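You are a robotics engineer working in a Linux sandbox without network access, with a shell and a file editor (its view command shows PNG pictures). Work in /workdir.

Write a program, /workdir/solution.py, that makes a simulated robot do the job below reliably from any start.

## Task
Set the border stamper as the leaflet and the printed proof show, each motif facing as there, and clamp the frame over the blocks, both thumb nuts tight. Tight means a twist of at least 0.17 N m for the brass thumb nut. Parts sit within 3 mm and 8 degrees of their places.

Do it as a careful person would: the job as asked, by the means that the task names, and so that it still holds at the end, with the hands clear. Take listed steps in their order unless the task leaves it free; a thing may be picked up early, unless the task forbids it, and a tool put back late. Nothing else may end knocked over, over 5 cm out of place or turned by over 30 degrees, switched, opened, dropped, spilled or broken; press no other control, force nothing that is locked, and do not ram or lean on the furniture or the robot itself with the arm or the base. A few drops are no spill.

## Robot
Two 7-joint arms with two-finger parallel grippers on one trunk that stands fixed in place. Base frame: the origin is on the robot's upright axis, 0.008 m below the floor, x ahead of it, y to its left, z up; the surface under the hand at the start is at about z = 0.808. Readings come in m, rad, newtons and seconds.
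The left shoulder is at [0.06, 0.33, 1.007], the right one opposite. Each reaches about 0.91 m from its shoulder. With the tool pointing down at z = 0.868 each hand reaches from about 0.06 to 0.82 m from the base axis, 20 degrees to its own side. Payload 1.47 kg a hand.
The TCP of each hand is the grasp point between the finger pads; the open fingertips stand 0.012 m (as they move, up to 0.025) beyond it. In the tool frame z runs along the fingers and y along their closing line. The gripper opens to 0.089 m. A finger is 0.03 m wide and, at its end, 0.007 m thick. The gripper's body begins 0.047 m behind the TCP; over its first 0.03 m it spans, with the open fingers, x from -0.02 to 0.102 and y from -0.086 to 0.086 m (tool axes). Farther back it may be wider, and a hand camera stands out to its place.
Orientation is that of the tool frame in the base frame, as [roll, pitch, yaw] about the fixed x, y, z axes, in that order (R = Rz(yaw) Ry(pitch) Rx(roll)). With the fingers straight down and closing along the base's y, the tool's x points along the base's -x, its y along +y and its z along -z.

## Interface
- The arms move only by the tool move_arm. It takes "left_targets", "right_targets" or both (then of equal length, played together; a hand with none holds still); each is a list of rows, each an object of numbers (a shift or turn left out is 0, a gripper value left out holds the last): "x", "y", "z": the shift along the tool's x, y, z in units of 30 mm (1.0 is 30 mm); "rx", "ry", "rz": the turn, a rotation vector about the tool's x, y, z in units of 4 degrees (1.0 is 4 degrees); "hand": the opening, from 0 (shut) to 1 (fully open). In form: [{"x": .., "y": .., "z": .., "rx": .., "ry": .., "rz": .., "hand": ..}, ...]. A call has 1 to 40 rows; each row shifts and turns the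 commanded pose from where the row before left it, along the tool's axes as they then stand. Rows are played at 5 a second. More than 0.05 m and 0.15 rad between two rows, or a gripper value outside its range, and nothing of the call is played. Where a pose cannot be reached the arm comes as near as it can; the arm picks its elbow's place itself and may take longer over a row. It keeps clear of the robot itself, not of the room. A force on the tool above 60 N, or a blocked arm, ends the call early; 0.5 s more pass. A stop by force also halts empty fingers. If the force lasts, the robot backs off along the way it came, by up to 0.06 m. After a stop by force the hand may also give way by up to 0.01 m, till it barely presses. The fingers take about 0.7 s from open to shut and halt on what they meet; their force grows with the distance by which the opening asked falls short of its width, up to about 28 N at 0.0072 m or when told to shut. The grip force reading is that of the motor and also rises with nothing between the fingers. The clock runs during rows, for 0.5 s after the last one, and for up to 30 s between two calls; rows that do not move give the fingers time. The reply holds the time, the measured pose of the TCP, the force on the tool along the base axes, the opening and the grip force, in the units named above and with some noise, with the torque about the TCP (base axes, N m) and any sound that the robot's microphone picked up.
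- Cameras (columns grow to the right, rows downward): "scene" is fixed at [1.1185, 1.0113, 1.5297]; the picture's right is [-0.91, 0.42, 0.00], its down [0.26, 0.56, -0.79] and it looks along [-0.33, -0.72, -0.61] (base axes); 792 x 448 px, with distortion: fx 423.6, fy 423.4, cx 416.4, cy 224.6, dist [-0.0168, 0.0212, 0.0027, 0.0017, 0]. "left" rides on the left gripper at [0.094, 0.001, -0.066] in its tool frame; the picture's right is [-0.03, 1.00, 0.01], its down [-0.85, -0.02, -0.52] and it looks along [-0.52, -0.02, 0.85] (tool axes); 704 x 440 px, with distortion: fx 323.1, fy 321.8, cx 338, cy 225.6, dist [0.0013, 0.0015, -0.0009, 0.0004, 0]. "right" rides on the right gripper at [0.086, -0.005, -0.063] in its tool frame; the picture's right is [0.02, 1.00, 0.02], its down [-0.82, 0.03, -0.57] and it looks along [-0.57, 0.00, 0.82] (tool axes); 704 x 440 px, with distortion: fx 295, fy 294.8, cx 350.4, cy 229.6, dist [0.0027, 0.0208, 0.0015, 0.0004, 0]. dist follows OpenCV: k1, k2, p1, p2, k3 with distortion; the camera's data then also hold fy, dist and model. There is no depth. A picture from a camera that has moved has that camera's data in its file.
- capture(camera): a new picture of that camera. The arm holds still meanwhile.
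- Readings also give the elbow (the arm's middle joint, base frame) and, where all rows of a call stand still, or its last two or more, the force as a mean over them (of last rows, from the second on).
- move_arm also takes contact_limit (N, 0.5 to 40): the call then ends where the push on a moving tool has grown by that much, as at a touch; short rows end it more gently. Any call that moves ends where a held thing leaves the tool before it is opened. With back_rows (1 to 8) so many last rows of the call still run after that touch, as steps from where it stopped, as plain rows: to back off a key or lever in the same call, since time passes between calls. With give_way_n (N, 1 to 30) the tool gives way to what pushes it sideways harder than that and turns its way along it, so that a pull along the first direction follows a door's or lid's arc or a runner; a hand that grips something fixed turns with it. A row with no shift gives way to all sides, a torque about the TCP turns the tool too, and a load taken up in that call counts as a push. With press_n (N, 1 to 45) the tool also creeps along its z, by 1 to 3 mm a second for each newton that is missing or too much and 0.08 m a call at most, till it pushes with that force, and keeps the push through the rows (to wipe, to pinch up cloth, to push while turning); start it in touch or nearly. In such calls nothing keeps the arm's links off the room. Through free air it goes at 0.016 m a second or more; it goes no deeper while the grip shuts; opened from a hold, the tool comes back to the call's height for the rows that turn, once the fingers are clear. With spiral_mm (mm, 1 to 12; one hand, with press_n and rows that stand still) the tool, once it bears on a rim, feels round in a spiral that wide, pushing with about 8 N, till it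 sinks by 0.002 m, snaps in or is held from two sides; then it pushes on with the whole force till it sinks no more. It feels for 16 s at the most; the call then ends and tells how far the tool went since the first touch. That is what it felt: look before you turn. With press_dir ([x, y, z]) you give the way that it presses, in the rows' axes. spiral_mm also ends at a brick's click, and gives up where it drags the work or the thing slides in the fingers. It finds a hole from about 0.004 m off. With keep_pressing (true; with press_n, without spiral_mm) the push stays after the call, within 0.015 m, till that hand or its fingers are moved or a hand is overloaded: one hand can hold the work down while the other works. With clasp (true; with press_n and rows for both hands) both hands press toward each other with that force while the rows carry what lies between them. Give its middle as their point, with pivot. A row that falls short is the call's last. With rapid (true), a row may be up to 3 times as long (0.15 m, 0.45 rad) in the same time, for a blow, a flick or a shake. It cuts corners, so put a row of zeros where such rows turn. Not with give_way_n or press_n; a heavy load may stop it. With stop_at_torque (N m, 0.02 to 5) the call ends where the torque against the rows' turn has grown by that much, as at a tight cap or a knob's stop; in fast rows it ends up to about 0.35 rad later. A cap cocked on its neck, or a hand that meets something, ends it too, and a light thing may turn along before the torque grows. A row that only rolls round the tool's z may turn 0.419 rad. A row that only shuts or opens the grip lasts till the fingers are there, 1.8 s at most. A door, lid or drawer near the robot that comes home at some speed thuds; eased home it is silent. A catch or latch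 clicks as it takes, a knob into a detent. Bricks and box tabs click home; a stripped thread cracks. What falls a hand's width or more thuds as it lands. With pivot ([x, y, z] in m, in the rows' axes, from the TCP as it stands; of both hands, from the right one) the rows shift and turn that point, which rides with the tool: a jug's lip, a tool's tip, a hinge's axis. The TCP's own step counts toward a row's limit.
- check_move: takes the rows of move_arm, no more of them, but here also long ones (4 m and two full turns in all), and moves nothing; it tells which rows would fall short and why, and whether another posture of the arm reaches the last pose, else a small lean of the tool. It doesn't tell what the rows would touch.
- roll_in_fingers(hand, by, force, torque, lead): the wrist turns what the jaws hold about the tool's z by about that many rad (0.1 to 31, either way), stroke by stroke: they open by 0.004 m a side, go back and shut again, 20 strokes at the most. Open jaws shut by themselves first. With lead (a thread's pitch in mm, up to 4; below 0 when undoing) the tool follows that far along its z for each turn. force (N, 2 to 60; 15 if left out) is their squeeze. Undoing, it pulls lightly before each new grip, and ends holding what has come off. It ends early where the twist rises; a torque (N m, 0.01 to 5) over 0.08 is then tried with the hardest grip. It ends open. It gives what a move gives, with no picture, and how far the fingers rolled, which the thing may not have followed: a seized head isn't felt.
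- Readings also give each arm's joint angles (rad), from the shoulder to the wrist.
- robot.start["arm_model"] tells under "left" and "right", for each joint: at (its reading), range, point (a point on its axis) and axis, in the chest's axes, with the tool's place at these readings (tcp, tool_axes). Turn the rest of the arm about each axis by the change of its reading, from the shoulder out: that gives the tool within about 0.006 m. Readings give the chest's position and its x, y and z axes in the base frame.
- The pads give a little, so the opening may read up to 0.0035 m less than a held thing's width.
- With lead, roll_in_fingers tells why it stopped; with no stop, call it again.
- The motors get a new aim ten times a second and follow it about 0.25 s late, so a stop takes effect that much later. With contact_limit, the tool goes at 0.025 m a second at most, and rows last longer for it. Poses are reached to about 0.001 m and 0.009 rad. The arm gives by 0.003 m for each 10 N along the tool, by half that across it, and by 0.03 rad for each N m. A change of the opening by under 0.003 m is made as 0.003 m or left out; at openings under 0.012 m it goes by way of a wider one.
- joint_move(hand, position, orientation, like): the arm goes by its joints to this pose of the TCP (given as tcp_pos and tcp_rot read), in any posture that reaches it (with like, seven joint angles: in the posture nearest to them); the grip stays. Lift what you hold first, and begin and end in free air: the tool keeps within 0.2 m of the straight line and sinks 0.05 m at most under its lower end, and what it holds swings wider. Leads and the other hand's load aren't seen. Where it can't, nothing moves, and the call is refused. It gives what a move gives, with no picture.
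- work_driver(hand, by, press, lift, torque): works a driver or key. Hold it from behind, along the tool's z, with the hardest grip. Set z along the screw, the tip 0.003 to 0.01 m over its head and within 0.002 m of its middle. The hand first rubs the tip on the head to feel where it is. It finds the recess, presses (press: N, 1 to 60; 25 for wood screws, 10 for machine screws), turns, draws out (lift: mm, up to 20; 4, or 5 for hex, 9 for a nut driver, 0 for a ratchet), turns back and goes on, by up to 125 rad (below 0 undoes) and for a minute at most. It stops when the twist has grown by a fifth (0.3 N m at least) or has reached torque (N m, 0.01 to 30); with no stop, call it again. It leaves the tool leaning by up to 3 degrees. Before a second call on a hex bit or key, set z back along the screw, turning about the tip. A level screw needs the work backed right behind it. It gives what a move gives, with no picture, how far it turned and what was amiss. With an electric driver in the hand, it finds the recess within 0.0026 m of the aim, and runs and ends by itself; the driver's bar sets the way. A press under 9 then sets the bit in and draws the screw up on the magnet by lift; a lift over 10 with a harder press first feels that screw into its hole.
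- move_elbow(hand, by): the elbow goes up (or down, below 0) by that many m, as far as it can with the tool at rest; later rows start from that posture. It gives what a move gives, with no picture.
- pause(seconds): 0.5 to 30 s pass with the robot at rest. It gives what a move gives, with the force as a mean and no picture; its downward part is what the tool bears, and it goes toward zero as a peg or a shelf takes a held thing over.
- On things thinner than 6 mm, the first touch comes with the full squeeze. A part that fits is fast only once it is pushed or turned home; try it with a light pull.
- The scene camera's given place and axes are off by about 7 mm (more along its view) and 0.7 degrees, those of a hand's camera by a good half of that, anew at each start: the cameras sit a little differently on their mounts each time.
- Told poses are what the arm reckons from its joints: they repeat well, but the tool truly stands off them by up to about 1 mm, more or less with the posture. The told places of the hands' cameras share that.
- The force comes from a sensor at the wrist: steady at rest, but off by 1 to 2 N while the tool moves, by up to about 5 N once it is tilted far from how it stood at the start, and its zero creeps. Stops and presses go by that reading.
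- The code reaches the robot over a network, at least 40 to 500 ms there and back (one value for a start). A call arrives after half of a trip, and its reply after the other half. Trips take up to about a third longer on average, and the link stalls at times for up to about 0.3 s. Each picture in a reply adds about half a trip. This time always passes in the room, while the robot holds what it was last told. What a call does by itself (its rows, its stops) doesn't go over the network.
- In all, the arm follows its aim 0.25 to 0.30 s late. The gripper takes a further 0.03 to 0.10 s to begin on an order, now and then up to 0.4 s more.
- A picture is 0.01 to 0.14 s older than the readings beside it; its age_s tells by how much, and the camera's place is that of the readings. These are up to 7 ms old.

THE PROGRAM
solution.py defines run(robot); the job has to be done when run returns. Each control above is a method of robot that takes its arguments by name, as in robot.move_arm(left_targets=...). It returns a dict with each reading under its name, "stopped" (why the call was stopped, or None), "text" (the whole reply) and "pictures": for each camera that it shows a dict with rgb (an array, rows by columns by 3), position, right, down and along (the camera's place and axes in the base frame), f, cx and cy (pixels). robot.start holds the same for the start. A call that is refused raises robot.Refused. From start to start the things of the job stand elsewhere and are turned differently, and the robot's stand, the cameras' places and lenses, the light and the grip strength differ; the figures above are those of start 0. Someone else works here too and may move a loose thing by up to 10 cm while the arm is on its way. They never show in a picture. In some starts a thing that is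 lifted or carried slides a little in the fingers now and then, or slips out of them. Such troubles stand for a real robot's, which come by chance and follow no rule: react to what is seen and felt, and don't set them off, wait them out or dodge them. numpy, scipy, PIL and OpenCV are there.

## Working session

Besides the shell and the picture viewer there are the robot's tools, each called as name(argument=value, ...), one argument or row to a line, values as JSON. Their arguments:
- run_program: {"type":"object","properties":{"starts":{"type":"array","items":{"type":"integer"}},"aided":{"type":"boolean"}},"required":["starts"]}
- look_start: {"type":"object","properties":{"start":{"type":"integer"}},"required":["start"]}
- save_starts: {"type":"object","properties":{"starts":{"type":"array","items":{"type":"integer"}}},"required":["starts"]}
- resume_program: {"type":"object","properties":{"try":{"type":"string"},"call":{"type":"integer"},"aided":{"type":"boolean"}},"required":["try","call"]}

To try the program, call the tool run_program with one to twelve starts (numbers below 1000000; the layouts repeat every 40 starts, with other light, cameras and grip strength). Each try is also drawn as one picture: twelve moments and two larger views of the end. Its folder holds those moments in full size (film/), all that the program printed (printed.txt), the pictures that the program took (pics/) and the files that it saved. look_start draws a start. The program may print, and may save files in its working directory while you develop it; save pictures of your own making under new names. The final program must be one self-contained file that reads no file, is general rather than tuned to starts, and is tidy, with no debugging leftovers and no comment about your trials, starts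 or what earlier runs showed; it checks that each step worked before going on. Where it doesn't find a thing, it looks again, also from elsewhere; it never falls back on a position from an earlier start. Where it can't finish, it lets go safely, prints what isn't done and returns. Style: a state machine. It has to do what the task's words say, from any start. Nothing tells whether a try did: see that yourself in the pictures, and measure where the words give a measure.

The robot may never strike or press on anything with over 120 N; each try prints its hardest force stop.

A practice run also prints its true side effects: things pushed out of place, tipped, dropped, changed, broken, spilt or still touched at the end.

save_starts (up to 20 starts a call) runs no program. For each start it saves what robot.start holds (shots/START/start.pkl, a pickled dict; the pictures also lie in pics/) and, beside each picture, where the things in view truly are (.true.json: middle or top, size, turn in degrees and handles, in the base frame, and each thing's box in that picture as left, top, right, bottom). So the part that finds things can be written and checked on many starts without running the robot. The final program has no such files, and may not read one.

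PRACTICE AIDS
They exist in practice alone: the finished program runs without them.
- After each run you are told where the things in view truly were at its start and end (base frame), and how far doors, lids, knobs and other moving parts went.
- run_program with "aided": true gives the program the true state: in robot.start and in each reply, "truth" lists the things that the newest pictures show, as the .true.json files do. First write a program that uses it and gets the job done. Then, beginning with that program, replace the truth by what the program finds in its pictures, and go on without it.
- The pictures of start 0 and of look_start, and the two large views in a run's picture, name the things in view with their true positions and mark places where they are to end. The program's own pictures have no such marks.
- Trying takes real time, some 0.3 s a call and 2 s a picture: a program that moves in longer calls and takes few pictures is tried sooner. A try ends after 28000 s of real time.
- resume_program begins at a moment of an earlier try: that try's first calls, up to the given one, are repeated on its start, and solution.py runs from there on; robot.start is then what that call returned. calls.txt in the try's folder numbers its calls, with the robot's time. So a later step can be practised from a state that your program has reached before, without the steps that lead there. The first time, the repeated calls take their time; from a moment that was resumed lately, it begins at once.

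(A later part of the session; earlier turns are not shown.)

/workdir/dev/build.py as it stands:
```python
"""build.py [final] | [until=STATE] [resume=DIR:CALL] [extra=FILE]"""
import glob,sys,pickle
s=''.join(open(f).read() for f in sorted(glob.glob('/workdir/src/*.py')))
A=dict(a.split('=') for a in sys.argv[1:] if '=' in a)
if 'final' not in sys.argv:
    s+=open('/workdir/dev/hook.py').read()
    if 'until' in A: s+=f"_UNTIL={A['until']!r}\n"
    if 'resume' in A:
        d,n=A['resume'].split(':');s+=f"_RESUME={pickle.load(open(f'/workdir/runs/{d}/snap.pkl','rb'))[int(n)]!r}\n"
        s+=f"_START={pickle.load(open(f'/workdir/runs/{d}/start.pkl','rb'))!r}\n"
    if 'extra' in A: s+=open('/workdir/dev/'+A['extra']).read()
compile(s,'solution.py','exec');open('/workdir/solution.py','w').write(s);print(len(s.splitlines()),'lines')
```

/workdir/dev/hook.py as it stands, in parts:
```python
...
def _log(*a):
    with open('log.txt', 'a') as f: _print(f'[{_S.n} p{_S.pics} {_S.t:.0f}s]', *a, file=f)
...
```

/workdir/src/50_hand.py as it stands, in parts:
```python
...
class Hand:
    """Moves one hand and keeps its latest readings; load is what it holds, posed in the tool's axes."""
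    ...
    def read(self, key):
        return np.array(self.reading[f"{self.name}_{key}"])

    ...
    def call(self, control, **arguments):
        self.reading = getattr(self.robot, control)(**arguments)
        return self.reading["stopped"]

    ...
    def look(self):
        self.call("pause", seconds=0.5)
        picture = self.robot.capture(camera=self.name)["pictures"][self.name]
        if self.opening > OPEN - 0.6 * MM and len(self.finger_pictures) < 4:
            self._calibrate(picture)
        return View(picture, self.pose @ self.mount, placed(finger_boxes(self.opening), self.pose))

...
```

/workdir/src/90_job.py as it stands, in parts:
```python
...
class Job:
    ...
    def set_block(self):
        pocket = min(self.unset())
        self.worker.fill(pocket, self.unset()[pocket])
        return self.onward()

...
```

```bash
cd /workdir && dev/lg 035_start2 245 262 330; echo; dev/lg 035_start5 160 260 200 | grep -v "parts\|COUNT\|_LANE"
```

```text
[247 p47] load (-11.8 0.2 36.9 y-180.0 t150.0) err[ 1. -1. -1.1] y0.3 t0
[247 p47] bed True (291.9 4.0 7.1 y4.6 t0.0) 0.72 err[ 0.4 -0.5 0.7] y-0.5 t0
[248 p47] feel False [0.5 0.6 0.6] -0.21 [-0.2 0.9 1.2]
[249 p47] feel True [-0.2 -0.5 6.6] 0.18 [0.5 1.2 0.4]
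[250 p47] press [1.1711, 0.8483]
[250 p47] FIT True right diamond tool off [-6.8 -4.6 -3.7] lean 30 head 180
[252 p47] SET_BLOCK cpu 89
[255 p48] confirm right heart (366.3 -112.4 8.0 y157.0 t0.0) 0.71 err[-0.1 -1.6 -1.4] y-1.2 t0
[257 p48] feel False [ 0.2 0.2 -0.2] -0.13 [-0.5 0.4 1. ]
[258 p48] held heart 20.4 (5.2 -0.0 36.7 y-0.0 t164.9)
[260 p48] STOP stopped in row 9 (right hand): the held thing left the tool; the commanded pose is now the measured one
[260 p48] SHORT right (678.6 -79.7 890.9 y3.5 t175.5) goal (716.8 -45.0 885.9 y-85.5 t164.9) n 1 joints [0.291, 0.89, 0.187, 0.937, -0.147, 1.401, 0.384] elbow [ 306.1 -246.1 1151. ] ["right joints allow a turn about the tool's z of: [2.793, -3.665]", 'stopped in row 9 (right hand): the held thing left the tool; the commanded po
[260 p48] !! SET_BLOCK: stopped in row 9 (right hand): the held thing left the tool; the commanded pose is now the measured one
[260 p48] RECOVER cpu 89

[162 p34] bed True (-0.8 -0.0 0.0 y-0.1 t0.0) 0.69 err[ 0.8 1.2 -0.3] y0.5 t0
[166 p34] feel True [ 0.4 -0.2 5.6] 0.12 [-0.4 -0.1 1.1]
[166 p34] !! PULL_BED: the fingers met something on their way to the bed
[166 p34] RECOVER cpu 88
[178 p37] bed True (0.3 -0.1 0.0 y-0.1 t0.0) 0.76 err[-0.1 0.5 -0.3] y0.5 t0
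[196 p43] PULL_BED cpu 145
[199 p44] bed True (-0.7 0.3 0.0 y-0.1 t0.0) 0.68 err[ 0.9 0.9 -0.3] y0.4 t0
[201 p44] feel False [ 0.5 -0. 3.5] -0.07 [-1.1 0.4 3.9]
[202 p44] held bed 55.9 (-156.5 -0.0 30.8 y0.0 t179.8)
[207 p44] !! PULL_BED: the bed has slipped out of the fingers
[207 p44] RECOVER cpu 147
[219 p47] bed True (264.8 -1.7 6.0 y0.4 t0.0) 0.75 err[-0.6 1.1 -0.3] y0.0 t1
[240 p54] confirm left leaf (474.2 -63.3 4.5 y95.1 t19.9) 0.81 err[-0.5 0.9 -0.5] y0.7 t20
[243 p54] feel False [-0.2 -0.2 -0.3] 0.17 [0.2 1.9 1.2]
[244 p54] held leaf 20.1 (-5.5 -0.0 37.2 y0.0 t164.9)
[248 p55] load (-5.9 -0.2 37.1 y0.0 t164.9) err[-0.9 0.2 -0.7] y-0.0 t0
[248 p55] bed True (265.4 -1.3 6.7 y0.4 t0.0) 0.72 err[-0.7 0.2 0.5] y0.0 t1
[249 p55] feel False [ 0.5 -0.4 0.2] -0.08 [-0.1 1. 1.3]
[250 p55] feel True [ 0. -0.1 8.1] -0.08 [-0.4 1.1 1.2]
[251 p55] press [0.8605, 1.17]
[251 p55] FIT True left leaf tool off [ 2.2 -6.8 0.2] lean 15 head -179
```

```bash
cd /workdir && cat > dev/x2.py <<'E'
_grip = Hand.grip
Hand.grip = lambda h, o: _grip(h, o or 0.0175)
def _experiment(j):
    h = j.worker.hand
    try: j.set_block()
    except Setback as e: _log(e, h.reading['text'][-260:])
    _log(h.opening, h.read('gripper_force'))
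    h.call('pause', seconds=1); _log(h.reading['text'][-200:]); h.look()
E
python dev/build.py resume=035_start2:252 extra=x2.py; grep SHORT runs/035_start2/log.txt | cut -c250-900;  grep SHORT runs/031_start2*/log.txt | cut -c300-900
```

```text
2243 lines
-3.665]", 'stopped in row 9 (right hand): the held thing left the tool; the commanded pose is now the measured one']
w 4 (right hand): the held thing left the tool; the commanded pose is now the measured one']
 (left hand): the held thing left the tool; the commanded pose is now the measured one']
t hand): the held thing left the tool; the commanded pose is now the measured one']
(left hand): the held thing left the tool; the commanded pose is now the measured one']
```

resume_program(
  try="035_start2",
  call=252,
  aided=true,
)

```text
start 2: the program ran to its end; ended at 611 s after 13 calls; force stops 0; side effects: none; picture: runs/036_start2/film.png
truly, at the start (base frame, m): stamper bed middle [0.715, 0.251, 0.812], turned -90.0 degrees; green leaf block middle [0.723, 0.03, 0.815], turned -137.0 degrees; blue flower block middle [0.621, -0.18, 0.815], turned -94.0 degrees; green leaf block middle [0.658, -0.109, 0.815], turned 34.0 degrees; yellow diamond block middle [0.584, -0.227, 0.806], turned 102.0 degrees; red heart block middle [0.6, -0.113, 0.815], turned 68.0 degrees; yellow diamond block middle [0.732, -0.065, 0.815], turned 67.0 degrees; green leaf block middle [0.64, -0.238, 0.806], turned 87.0 degrees; blue flower block middle [0.682, -0.054, 0.815], turned 144.0 degrees; green leaf block middle [0.727, -0.225, 0.806], turned 169.0 degrees; clamp frame middle [0.614, 0.213, 0.81], turned -155.0 degrees; brass thumb nut middle [0.794, -0.147, 0.802], turned 17.0 degrees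; brass thumb nut middle [0.604, 0.011, 0.81], turned 96.0 degrees; proof board middle [0.6, 0.232, 0.803], turned -83.0 degrees; block board middle [0.678, -0.082, 0.799], turned -84.0 degrees
truly, at the end (base frame, m): stamper bed middle [0.713, -0.047, 0.818], turned -86.0 degrees; green leaf block middle [0.722, -0.167, 0.823], turned -85.0 degrees; blue flower block middle [0.621, -0.18, 0.815], turned -94.0 degrees; green leaf block middle [0.717, -0.107, 0.823], turned 94.0 degrees; yellow diamond block middle [0.71, -0.018, 0.823], turned 94.0 degrees; red heart block middle [0.661, -0.152, 0.815], turned -42.0 degrees; yellow diamond block middle [0.737, -0.291, 0.806], turned 120.0 degrees; green leaf block middle [0.707, 0.013, 0.823], turned -86.0 degrees; blue flower block middle [0.706, 0.043, 0.823], turned -86.0 degrees; green leaf block middle [0.703, 0.073, 0.823], turned 96.0 degrees; clamp frame middle [0.624, 0.233, 0.815], turned 96.0 degrees; brass thumb nut middle [0.795, -0.284, 0.802], turned 12.0 degrees; brass thumb nut middle [0.603, 0.011, 0.81], turned 96.0 degrees; block board middle [0.677, -0.082, 0.799], turned -84.0 degrees; filling cup middle [0.886, -0.305, 0.842], turned 121.0 degrees; silicone iron rest middle [0.982, -0.032, 0.798], turned 7.0 degrees
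truly, parts that move: spray button slides from 0 (shut) to 5 (open) mm: -0 at the start, -0 to -0 on the way, -0 at the end; steam dial turns from 0 (shut) to 120 (open) degrees: 0 at the start, 0 to 0 on the way, 0 at the end; filler flap turns from 0 (shut) to 125 (open) degrees: 0 at the start, 0 to 0 on the way, 0 at the end; trigger turns from 0 (shut) to 17 (open) degrees: -0 at the start, -0 to -0 on the way, -0 at the end
```

```bash
cd /workdir; cut -c1-300 runs/036_start2/log.txt
```

```text
[4 p1 597s]   confirm right heart (366.4 -112.7 8.0 y157.0 t0.0) 0.72 err[-0.5 -1.8 -1.4] y-1.1 t0
[7 p1 602s]     feel False [0.4 0.1 0.1] 0.22 [-0.1  0.6  1.2]
[8 p1 603s]   held heart 19.9 (5.1 -0.0 36.7 y-0.0 t164.9)
[10 p1 608s]   STOP stopped in row 9 (right hand): the held thing left the tool; the commanded pose is now the measured one
[10 p1 608s]   SHORT right (680.2 -78.8 889.9 y0.2 t175.9) goal (716.8 -45.1 885.9 y-85.5 t164.9) n 1 joints [0.293, 0.888, 0.18, 0.941, -0.136, 1.393, 0.436] elbow [ 306.1 -246.  1152.2] ["right joints allow a turn about the tool's z of: [2.793, -3.665]", 'stopped in row 9 (right hand): the held th
[10 p1 608s] stopped in row 9 (right hand): the held thing left the tool; the commanded pose is now the measured one nts allow a turn about the tool's z of: [2.793, -3.665]
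chest position: [-0.0, -0.0, 1.0072]
chest axes: [[1.0, 0.0, 0.0], [0.0, 1.0, 0.0], [0.0, 0.0, 1.0]]
stopped in row 9 (right hand): the held thing left the tool; the commanded pose is now the measured one
[10 p1 608s] 0.0172 0.0
[11 p1 610s] int angles: [0.293, 0.888, 0.18, 0.942, -0.136, 1.393, 0.435]
right_elbow: [0.3061, -0.246, 1.1522]
chest position: [-0.0, -0.0, 1.0072]
chest axes: [[1.0, 0.0, 0.0], [0.0, 1.0, 0.0], [0.0, 0.0, 1.0]]
```

```bash
cd /workdir && cat > dev/x2.py <<'E'
_grip = Hand.grip
def _g(h, o): _grip(h, o or _W); _log('grip', h.opening, h.read('gripper_force'))
Hand.grip = _g
_W = 0.0186
def _experiment(j):
    h = j.worker.hand
    try: j.set_block()
    except Setback as e: pass
    _log(h.opening, h.read('gripper_force'))
    for k in range(3): h.look(); _log([t['centre'] for t in _S.truth if 'heart' in t['name']], h.opening, h.read('gripper_force'))
E
python dev/build.py resume=035_start2:252 extra=x2.py
```

```text
2245 lines
```

resume_program(
  try="035_start2",
  call=252,
  aided=true,
)

```text
start 2: the program ran to its end; ended at 637 s after 22 calls; force stops 0; side effects: none; picture: runs/037_start2/film.png
truly, at the start (base frame, m): stamper bed middle [0.715, 0.251, 0.812], turned -90.0 degrees; green leaf block middle [0.723, 0.03, 0.815], turned -137.0 degrees; blue flower block middle [0.621, -0.18, 0.815], turned -94.0 degrees; green leaf block middle [0.658, -0.109, 0.815], turned 34.0 degrees; yellow diamond block middle [0.584, -0.227, 0.806], turned 102.0 degrees; red heart block middle [0.6, -0.113, 0.815], turned 68.0 degrees; yellow diamond block middle [0.732, -0.065, 0.815], turned 67.0 degrees; green leaf block middle [0.64, -0.238, 0.806], turned 87.0 degrees; blue flower block middle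 [0.682, -0.054, 0.815], turned 144.0 degrees; green leaf block middle [0.727, -0.225, 0.806], turned 169.0 degrees; clamp frame middle [0.614, 0.213, 0.81], turned -155.0 degrees; brass thumb nut middle [0.794, -0.147, 0.802], turned 17.0 degrees; brass thumb nut middle [0.604, 0.011, 0.81], turned 96.0 degrees; proof board middle [0.6, 0.232, 0.803], turned -83.0 degrees; block board middle [0.678, -0.082, 0.799], turned -84.0 degrees
truly, at the end (base frame, m): stamper bed middle [0.713, -0.047, 0.818], turned -86.0 degrees; green leaf block middle [0.722, -0.167, 0.823], turned -85.0 degrees; blue flower block middle [0.621, -0.18, 0.815], turned -94.0 degrees; green leaf block middle [0.717, -0.107, 0.823], turned 94.0 degrees; yellow diamond block middle [0.71, -0.018, 0.823], turned 94.0 degrees; red heart block middle [0.712, -0.048, 0.823], turned -86.0 degrees; yellow diamond block middle [0.737, -0.291, 0.806], turned 120.0 degrees; green leaf block middle [0.708, 0.013, 0.823], turned -86.0 degrees; blue flower block middle [0.706, 0.043, 0.823], turned -86.0 degrees; green leaf block middle [0.703, 0.073, 0.823], turned 96.0 degrees; clamp frame middle [0.624, 0.233, 0.815], turned 96.0 degrees; brass thumb nut middle [0.795, -0.284, 0.802], turned 12.0 degrees; brass thumb nut middle [0.603, 0.011, 0.81], turned 96.0 degrees; block board middle [0.677, -0.082, 0.799], turned -84.0 degrees; silicone iron rest middle [0.982, -0.032, 0.798], turned 7.0 degrees; wooden clapper middle [0.979, -0.178, 0.816], turned -175.0 degrees
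```

```bash
cd /workdir; cut -c1-130 runs/037_start2/log.txt; grep -h "  held " runs/0{19,26,27,31,35}*/log.txt | awk '{print $5,$6}' | sort | uniq -c | awk '{printf "%s:%s x%s  ",$2,$3,$1}'
```

```text
[4 p1 597s]   confirm right heart (366.3 -112.7 8.0 y156.7 t0.0) 0.71 err[-0.4 -1.6 -1.4] y-1.5 t0
[6 p1 602s]     feel False [0.3 0.8 0.6] 0.24 [0.  0.4 0.9]
[7 p1 603s] grip 0.0199 17.6
[7 p1 603s]   held heart 19.9 (5.2 -0.0 37.4 y0.0 t164.6)
[11 p2 612s]   load (2.6 0.1 38.1 y0.1 t164.6) err[-0.   3.9 -1.2] y0.5 t0
[11 p2 612s]   bed True (298.1 0.1 7.0 y4.5 t0.0) 0.70 err[-0.5  0.3  0.6] y0.4 t0
[12 p2 620s]     feel False [ 0.  -0.  -0.4] -0.17 [-0.5  0.5  0.7]
[13 p2 622s]     feel True [-0.4 -0.4  8.4] -0.06 [-0.2  0.7  1.2]
[14 p2 629s]   press  it sank and bears again, or is held from two side [1.1713, 0.8473]
[14 p2 629s]   FIT True right heart tool off [-2.6  0.2  1.4] lean 16 head 0
[15 p2 630s] grip 0.0319 0.0
[16 p2 632s] 0.0319 0.0
[18 p3 633s] [[0.712, -0.048, 0.823]] 0.0319 0.0
[20 p4 635s] [[0.712, -0.048, 0.823]] 0.0319 0.0
[22 p5 637s] [[0.712, -0.048, 0.823]] 0.0319 0.0
bed:55.9 x7  bed:56.0 x10  bed:56.1 x8  bed:56.2 x3  bed:56.4 x1  diamond:19.9 x14  diamond:20.0 x24  diamond:20.1 x2  diamond:20.2 x3  flower:19.9 x13  flower:20.0 x30  flower:20.1 x2  flower:20.2 x4  frame:41.9 x3  frame:42.0 x10  frame:42.1 x5  frame:42.2 x2  frame:42.4 x3  heart:19.9 x6  heart:20.0 x11  heart:20.1 x1  heart:20.2 x1  heart:20.4 x1  leaf:19.9 x32  leaf:20.0 x53  leaf:20.1 x4  leaf:20.2 x8  leaf:20.5 x2  leaf:25.9 x1  leaf:26.3 x1  nut:25.1 x1  nut:25.2 x9  nut:25.3 x2  nut:25.4 x1  nut:25.5 x3  nut:25.6 x12  nut:25.7 x5  nut:25.8 x2  nut:25.9 x14  nut:26.0 x2  nut:26.1 x1  
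```

```bash
cd /workdir && ls src dev && cat src/10_base* src/50_hand*
```

```text
dev:
P25.pkl
ba.py
ba2.py
both.sh
build.py
cal25.npy
common.py
dims.py
e.py
e1.py
e2.py
e3.py
e4.py
e5.py
ed.py
exp1.py
exp2.py
fit25.pkl
fits.py
hook.py
lg
lib.py
lib0.py
map.py
mont.py
o0
o1
o2
stats.py
stats2.py
t.py
t_a.py
t_aim.py
t_aim2.py
t_edge.py
t_lie.py
t_long.py
t_parts.py
t_plan.py
verdict.py
x1.py
x2.py

src:
10_base.py
20_shapes.py
30_view.py
40_find.py
50_hand.py
60_bench.py
70_plan.py
80_work.py
90_job.py
"""Sets the border stamper after its printed proof and clamps it with frame and thumb nuts.

Lengths are in metres and angles in radians; a pose is a 4 x 4 matrix in the base frame.
The file runs from geometry over seeing, moving and planning to the state machine, Job.
"""
import collections
import contextlib
import enum
import functools
import itertools
from dataclasses import dataclass, replace

import cv2
import numpy as np
from scipy import ndimage
from scipy.spatial import cKDTree
from scipy.spatial.transform import Rotation

MM = 0.001
DEG = np.pi / 180
X, Y, Z = np.eye(3)


# ---------------------------------------------------------------- geometry

def unit(v):
    return v / np.maximum(np.linalg.norm(v, axis=-1, keepdims=True), 1e-12)


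def dot(a, b):
    return (a * b).sum(-1)


def wrap(angle):
    return (angle + np.pi) % (2 * np.pi) - np.pi


def shift(x=0.0, y=0.0, z=0.0):
    pose = np.eye(4)
    pose[:3, 3] = x, y, z
    return pose


def turn(vector):
    pose = np.eye(4)
    pose[:3, :3] = cv2.Rodrigues(np.array(vector, float))[0]
    return pose


def flat_pose(position, yaw):
    return shift(*position) @ turn(Z * yaw)


def inv(pose):
    return np.linalg.inv(pose)


def apply(pose, points):
    """Points through one pose, or through each pose of a stack."""
    moved = np.asarray(points) @ np.swapaxes(pose[..., :3, :3], -1, -2)
    return moved + (pose[:3, 3] if pose.ndim == 2 else pose[..., None, :3, 3])


def place_of(pose):
    return pose[..., :3, 3]


def yaw_of(pose):
    return np.arctan2(pose[..., 1, 0], pose[..., 0, 0])


def tilt_of(pose):
    return np.arccos(np.clip(pose[..., 2, 2], -1, 1))


def turn_of(pose):
    return Rotation.from_matrix(pose[:3, :3]).as_rotvec()


def gap(a, b):
    """Distance and angle between two poses."""
    step = inv(a) @ b
    return np.linalg.norm(place_of(step)), np.linalg.norm(turn_of(step))


def swing(a, b):
    """Rotation vector of the shortest turn from direction a to direction b."""
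    axis = np.cross(a, b)
    if np.linalg.norm(axis) < 1e-9:
        return np.zeros(3) if a @ b > 0 else np.pi * unit(np.cross(a, np.roll(a, 1) + X))
    return unit(axis) * np.arctan2(np.linalg.norm(axis), a @ b)


def lifted(pose, by):
    return shift(z=by) @ pose


def at_height(pose, z):
    return shift(z=z - pose[2, 3]) @ pose


def levelled(pose):
    return flat_pose(place_of(pose), yaw_of(pose))


def grid(*axes):
    return np.stack(np.meshgrid(*axes, indexing="ij"), -1).reshape(-1, len(axes))


def blocked(points, rays, normals, offsets):
    """Which of the segments from the points along the rays pass through a convex solid."""
    rate = rays @ normals.T + 1e-12
    reach = (offsets - 0.2 * MM - points @ normals.T) / rate
    return np.where(rate < 0, reach, 0).max(-1) < np.where(rate > 0, reach, 1).min(-1)


@dataclass
class Box:
    """A box between two corners, given in the axes of a pose."""
    pose: np.ndarray
    low: np.ndarray
    high: np.ndarray

    @classmethod
    def slab(cls, length, width, bottom, top, x=0.0, y=0.0):
        return cls(np.eye(4), np.array([x - length / 2, y - width / 2, bottom]),
                   np.array([x + length / 2, y + width / 2, top]))

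    def at(self, pose):
        return Box(pose @ self.pose, self.low, self.high)

    def centre(self):
        return apply(self.pose, (self.low + self.high) / 2)

    def corners(self):
        return apply(self.pose, grid(*zip(self.low, self.high)))

    def distance(self, points, axes=3):
        """Signed distance of points; with two axes, that from the box's outline."""
        local = apply(inv(self.pose), points)
        out = np.maximum(self.low - local, local - self.high)[..., :axes]
        return np.linalg.norm(np.maximum(out, 0), axis=-1) + np.minimum(out.max(-1), 0)

    def hides(self, points, eye):
        points, eye = apply(inv(self.pose), points), apply(inv(self.pose), eye)
        return blocked(points, eye - points, np.r_[np.eye(3), -np.eye(3)], np.r_[self.high, -self.low])


def clearance(ours, theirs):
    """The least gap between two lists of boxes, along their separating axes; below 0 where they overlap."""
    (centres, axes, halves), (others, other_axes, other_halves) = (
        map(np.array, zip(*[(box.centre, box.pose[:3, :3].T, (box.high - box.low) / 2) for box in boxes]))
        for boxes in (ours, theirs))
    a, b = np.broadcast_arrays(axes[:, None], other_axes[None])
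    crossed = np.cross(a[:, :, :, None], b[:, :, None]).reshape(*a.shape[:2], 9, 3)
    ways = np.swapaxes(np.concatenate([a, b, unit(crossed)], 2), 2, 3)
    apart = abs((others[None] - centres[:, None])[:, :, None] @ ways)
    spans = halves[:, None, None] @ abs(a @ ways) + other_halves[None, :, None] @ abs(b @ ways)
    return (apart - spans).max(-1).min()


def placed(boxes, pose):
    return [box.at(pose) for box in boxes]


class Setback(Exception):
    """A step did not work out; the job looks at the table anew and goes on from there."""


class Shortfall(Setback):
    """An arm could not go all the way."""


class Stuck(Exception):
    """The job cannot be finished."""


# ---------------------------------------------------------------- the arms

OPEN = 0.089
FINGER_WIDTH = 0.031


def fingertip(opening):
    """How far the fingertips stand beyond the TCP; they ride on swinging links."""
    return np.sqrt(0.055 ** 2 - (opening / 2 - 0.0089) ** 2) - 0.0297


def finger_boxes(opening):
    """Tips, shanks and links of both fingers, in the tool's axes."""
    tip = fingertip(opening)
    return [Box.slab(FINGER_WIDTH, outer - inner, tip - back, tip - front,
                     y=side * (opening + inner + outer) / 2)
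            for side in (1, -1)
            for inner, outer, front, back in ((0, 0.007, 0, 0.015), (0, 0.014, 0.015, 0.037),
                                              (0, 0.024, 0.037, 0.05), (0, 0.045, 0.05, 0.08))]


def hand_boxes(opening):
    """Fingers, body, camera and wrist."""
    return finger_boxes(opening) + [Box.slab(0.05, 0.1 + 0.8 * opening, -0.08, -0.047),
                                    Box.slab(0.11, 0.1, -0.11, -0.047, x=0.055), Box.slab(0.1, 0.1, -0.3, -0.077)]


def finger_shape(opening):
    """The edges of the fingers that stand against the background in the hand's camera."""
    shape, tip = Shape("fingers", MM), fingertip(opening) * Z
    for side, path in itertools.product((1, -1), ([(-14, 0, -20), (-14, 0, -5)], [(-10, 0, -1.9), (10, 0, -1.9)],
                                                  [(15, 2.2, -2), (15, 6.8, -2)], [(15, 7.1, -3), (15, 7.1, -15)])):
        shape.line((np.array(path) * MM + opening / 2 * Y) * (1, side, 1) + tip)
    return shape


def tool_pose(position, heading, lean=0.0):
    """The tool pointing down, its camera side towards heading, its fingers leaning out that way."""
    return flat_pose(position, heading) @ turn(X * np.pi) @ turn(Y * lean)


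class Arm:
    """Tells the posture in which an arm, with its elbow up, holds the tool at a pose."""

    def __init__(self, model, chest):
        points, axes = np.array(model["point"]), np.array(model["axis"])
        tool_z = unit(np.array(model["tcp"]) - points[6])
        hand = np.array(model["tcp"]) - points[5]
        self.shoulder = points[1] + chest
        self.upper = np.linalg.norm(points[3] - points[1])
        self.fore = np.linalg.norm(points[5] - points[3])
        self.hand_length = hand @ tool_z
        self.hand_offset = np.linalg.norm(np.cross(hand, tool_z))
        self.upper_kink = np.arccos(abs(unit(points[3] - points[1]) @ axes[2]))
        self.fore_kink = np.arccos(abs(unit(points[5] - points[3]) @ axes[4]))
        self.sense = np.sign(axes[6] @ tool_z)

    def posture(self, poses):
        """Joint angles, and the distance from shoulder to wrist."""
        tool_x, tool_z = poses[..., :3, 0], poses[..., :3, 2]
        flange = place_of(poses) - self.hand_length * tool_z - self.shoulder
        forearm = unit(flange * (1, 1, 0))
        for _ in range(8):
            outward = unit(forearm - dot(forearm, tool_z)[..., None] * tool_z)
            wrist = flange - self.hand_offset * outward
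            span = np.linalg.norm(wrist, axis=-1)
            rise = np.arcsin(wrist[..., 2] / span)
            drop = rise - self._corner(self.fore, span, self.upper) - self.fore_kink
            ahead = unit(wrist * (1, 1, 0))
            forearm = ahead * np.cos(drop)[..., None] + Z * np.sin(drop)[..., None]
        lift = rise + self._corner(self.upper, span, self.fore) + self.upper_kink
        side = np.cross(Z, ahead)
        joints = np.stack([
            self.sense * np.arctan2(ahead[..., 1], ahead[..., 0]),
            np.pi / 2 - lift,
            np.zeros_like(lift),
            lift - drop,
            self.sense * np.arctan2(dot(tool_z, side), dot(tool_z, np.cross(side, forearm))),
            np.arccos(np.clip(dot(forearm, tool_z), -1, 1)),
            self.sense * np.arctan2(dot(np.cross(outward, tool_x), tool_z), dot(outward, tool_x))], -1)
        return joints, span

    @staticmethod
    def _corner(a, b, opposite):
        return np.arccos(np.clip((a * a + b * b - opposite * opposite) / (2 * a * b), -1, 1))

    def plumb(self, position):
        """The tool pointing straight down, with the wrist in the middle of its range."""
        return tool_pose(position, np.arctan2(*(position - self.shoulder)[1::-1]))

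    def ease(self, poses):
        """1 for a pose well within reach, falling through 0 at the limits."""
        joints, span = self.posture(poses)
        margins = [(self.upper + self.fore - 0.009 - span) / 0.04, (span - 0.17) / 0.05,
                   (joints[..., 5] - 0.3) / 0.3, (1.7 - abs(joints[..., 4])) / 0.5,
                   (2.75 - abs(joints[..., 6])) / 0.7]
        for back in (self.hand_length / 2, self.hand_length):
            to_other = self.shoulder * (1, -1, 1) - place_of(poses) + back * poses[..., :3, 2]
            margins.append((np.linalg.norm(to_other[..., :2], axis=-1) - 0.25) / 0.05)
        return np.minimum(np.min(margins, axis=0), 1)

    def drawn_in(self, pose):
        """The pose, brought as far towards the shoulder as it takes to be within reach."""
        inward = unit((self.shoulder - place_of(pose)) * (1, 1, 0))
        poses = np.array([shift(*inward * by) @ pose for by in np.arange(0, 0.2, 0.005)])
        return poses[np.argmax(self.ease(poses) > -0.1)]


def camera_pose(picture):
    axes = np.array([picture[axis] for axis in ("right", "down", "along")]).T
    return shift(*picture["position"]) @ turn(Rotation.from_matrix(axes).as_rotvec())


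class Hand:
    """Moves one hand and keeps its latest readings; load is what it holds, posed in the tool's axes."""

    def __init__(self, robot, name):
        self.robot, self.name, self.reading = robot, name, robot.start
        self.arm = Arm(robot.start["arm_model"][name], np.array(robot.start["chest position"]))
        self.side = np.sign(self.arm.shoulder[1])
        self.rest = tool_pose((0.25, self.side * 0.52, 1.17), self.side * 0.8)
        self.ready = tool_pose((0.45, self.side * 0.33, 1.18), 0)
        self.finger_pictures = [robot.start["pictures"][name]]
        self.focal = self.finger_pictures[0]["f"]
        self.told_mount = self.mount = inv(self.pose) @ camera_pose(self.finger_pictures[0])
        self.load = None

    def read(self, key):
        return np.array(self.reading[f"{self.name}_{key}"])

    @property
    def pose(self):
        return shift(*self.read("tcp_pos")) @ turn(Rotation.from_euler("xyz", self.read("tcp_rot")).as_rotvec())

    @property
    def opening(self):
        return float(self.read("grip_width"))

    @property
    def twisted(self):
        """Whether the shoulder has wound far off the posture that Arm reckons with."""
        return abs(self.read("joint angles")[0] - self.arm.posture(self.pose)[0][0]) > 1.3

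    def untwist(self):
        self.call("joint_move", hand=self.name, position=place_of(self.ready).tolist(),
                  orientation=Rotation.from_matrix(self.ready[:3, :3]).as_euler("xyz").tolist(),
                  like=self.arm.posture(self.ready)[0].tolist())

    def call(self, control, **arguments):
        self.reading = getattr(self.robot, control)(**arguments)
        return self.reading["stopped"]

    def rows(self, rows, **options):
        return self.call("move_arm", **{f"{self.name}_targets": rows}, **options)

    def follow(self, poses, opening=None, **options):
        """Runs through closely spaced poses; gives the reason if it was stopped."""
        rows = []
        for before, after in zip([self.pose] + poses, poses):
            step = inv(before) @ after
            values = np.r_[place_of(step) / 0.03, turn_of(step) / (4 * DEG)]
            rows.append(dict(zip(("x", "y", "z", "rx", "ry", "rz"), map(float, values))))
        if opening is not None:
            rows[0]["hand"] = float(min(opening / OPEN, 1))
        for first in range(0, len(rows), 40):
            stopped = self.rows(rows[first:first + 40], **options)
            if stopped:
                return stopped
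        return None

    def way(self, start, goal, pace=0.04, roll=None):
        """Poses from start to goal, turning the way round that the wrist's range allows."""
        lean = swing(start[:3, 2], goal[:3, 2])
        twist = turn_of(inv(turn(lean) @ start) @ goal)[2]
        rolls = self.arm.posture(np.array([start, goal]))[0][:, 6]
        wanted = self.arm.sense * (rolls[1] - (rolls[0] if roll is None else roll))
        twist = wanted + wrap(twist - wanted)
        travel = place_of(goal) - place_of(start)
        count = int(np.ceil(max(np.linalg.norm(travel) / pace, np.hypot(np.linalg.norm(lean), twist) / 0.14, 1)))
        rotation = shift(*-place_of(start)) @ start
        return [shift(*place_of(start) + s * travel) @ turn(s * lean) @ rotation @ turn(s * twist * Z)
                for s in np.arange(1, count + 1) / count]

    def path(self, goals, pace):
        poses = self.way(self.pose, goals[0], pace, self.read("joint angles")[6])
        return poses + [pose for start, goal in zip(goals, goals[1:]) for pose in self.way(start, goal, pace)]

    def move(self, *goals, pace=0.04, opening=None, **options):
        """Goes through free air by straight legs."""
        stopped = self.follow(self.path(goals, pace), opening, **options)
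        if not stopped and 0.012 < gap(self.pose, goals[-1])[0] < 0.04:
            stopped = self.follow(self.path(goals[-1:], 0.005), contact_limit=5)
        distance, angle = gap(self.pose, goals[-1])
        if stopped:
            raise Setback(stopped)
        if distance > 0.012 or angle > 0.08:
            raise Shortfall(f"the {self.name} hand did not arrive")

    def settle(self, goal, within=0.4 * MM):
        """Corrects what is left of a move's error."""
        for _ in range(4):
            distance, angle = gap(self.pose, goal)
            if np.linalg.norm((place_of(self.pose) - place_of(goal))[:2]) < within and distance < 2 * MM and angle < 0.012:
                return
            self.move(goal, pace=0.01)

    def feel(self, *goals, force=3.0, pace=0.003):
        """Goes slowly by straight legs; tells whether it touched something on the way."""
        return bool(self.follow(self.path(goals, pace), contact_limit=force))

    def feel_round(self):
        """Presses down in a spiral till the load sinks into a hole."""
        self.rows([{}] * 3, press_n=8, spiral_mm=3, press_dir=(-self.pose[2, :3]).tolist())

    def grip(self, opening):
        self.rows([{"hand": float(min(opening / OPEN, 1))}])

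    def roll(self, by, lead, force=15, **options):
        """Turns what is between the fingers; gives how far they rolled and whether the twist stopped them."""
        rolled, stopped = 0.0, None
        for _ in range(int(abs(by) / 10) + 1):
            if not stopped and rolled < abs(by) - 0.2:
                stroke = float(np.sign(by) * min(abs(by) - rolled, 15))
                stopped = self.call("roll_in_fingers", hand=self.name, by=stroke, force=force, lead=lead / MM, **options)
                rolled += abs(self.reading["fingers rolled"])
        return rolled, "torque" in (stopped or "")

    @property
    def holds(self):
        return self.load is not None and self.opening > 8 * MM

    def check_hold(self):
        if not self.holds:
            raise Setback(f"the {self.load.kind} has slipped out of the fingers")

    def boxes(self, opening=None):
        """Hand and load, in the tool's axes; with an opening, also the hand as it will be then."""
        return hand_boxes(self.opening) + (hand_boxes(opening) if opening else []) + (self.load.boxes if self.load else [])

    def look(self):
        self.call("pause", seconds=0.5)
        picture = self.robot.capture(camera=self.name)["pictures"][self.name]
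        if self.opening > OPEN - 0.6 * MM and len(self.finger_pictures) < 4:
            self._calibrate(picture)
        return View(picture, self.pose @ self.mount, placed(finger_boxes(self.opening), self.pose))

    def _calibrate(self, picture):
        """Finds how the camera truly sits, by the open fingers in the mean of several pictures."""
        self.finger_pictures.append(picture)
        mean = dict(picture, rgb=np.mean([other["rgb"] for other in self.finger_pictures], 0))
        views, fingers = [View(mean, self.told_mount)], finger_shape(self.opening)
        rough = search(fingers, np.eye(4), views, leeway(5, 5), sigmas=(6, 4, 3, 2, 1.4, 1, 0, 0))
        self.mount = inv(refine(fingers, rough, views, leeway(3, 3, 0.25, 0.25))) @ self.told_mount
```

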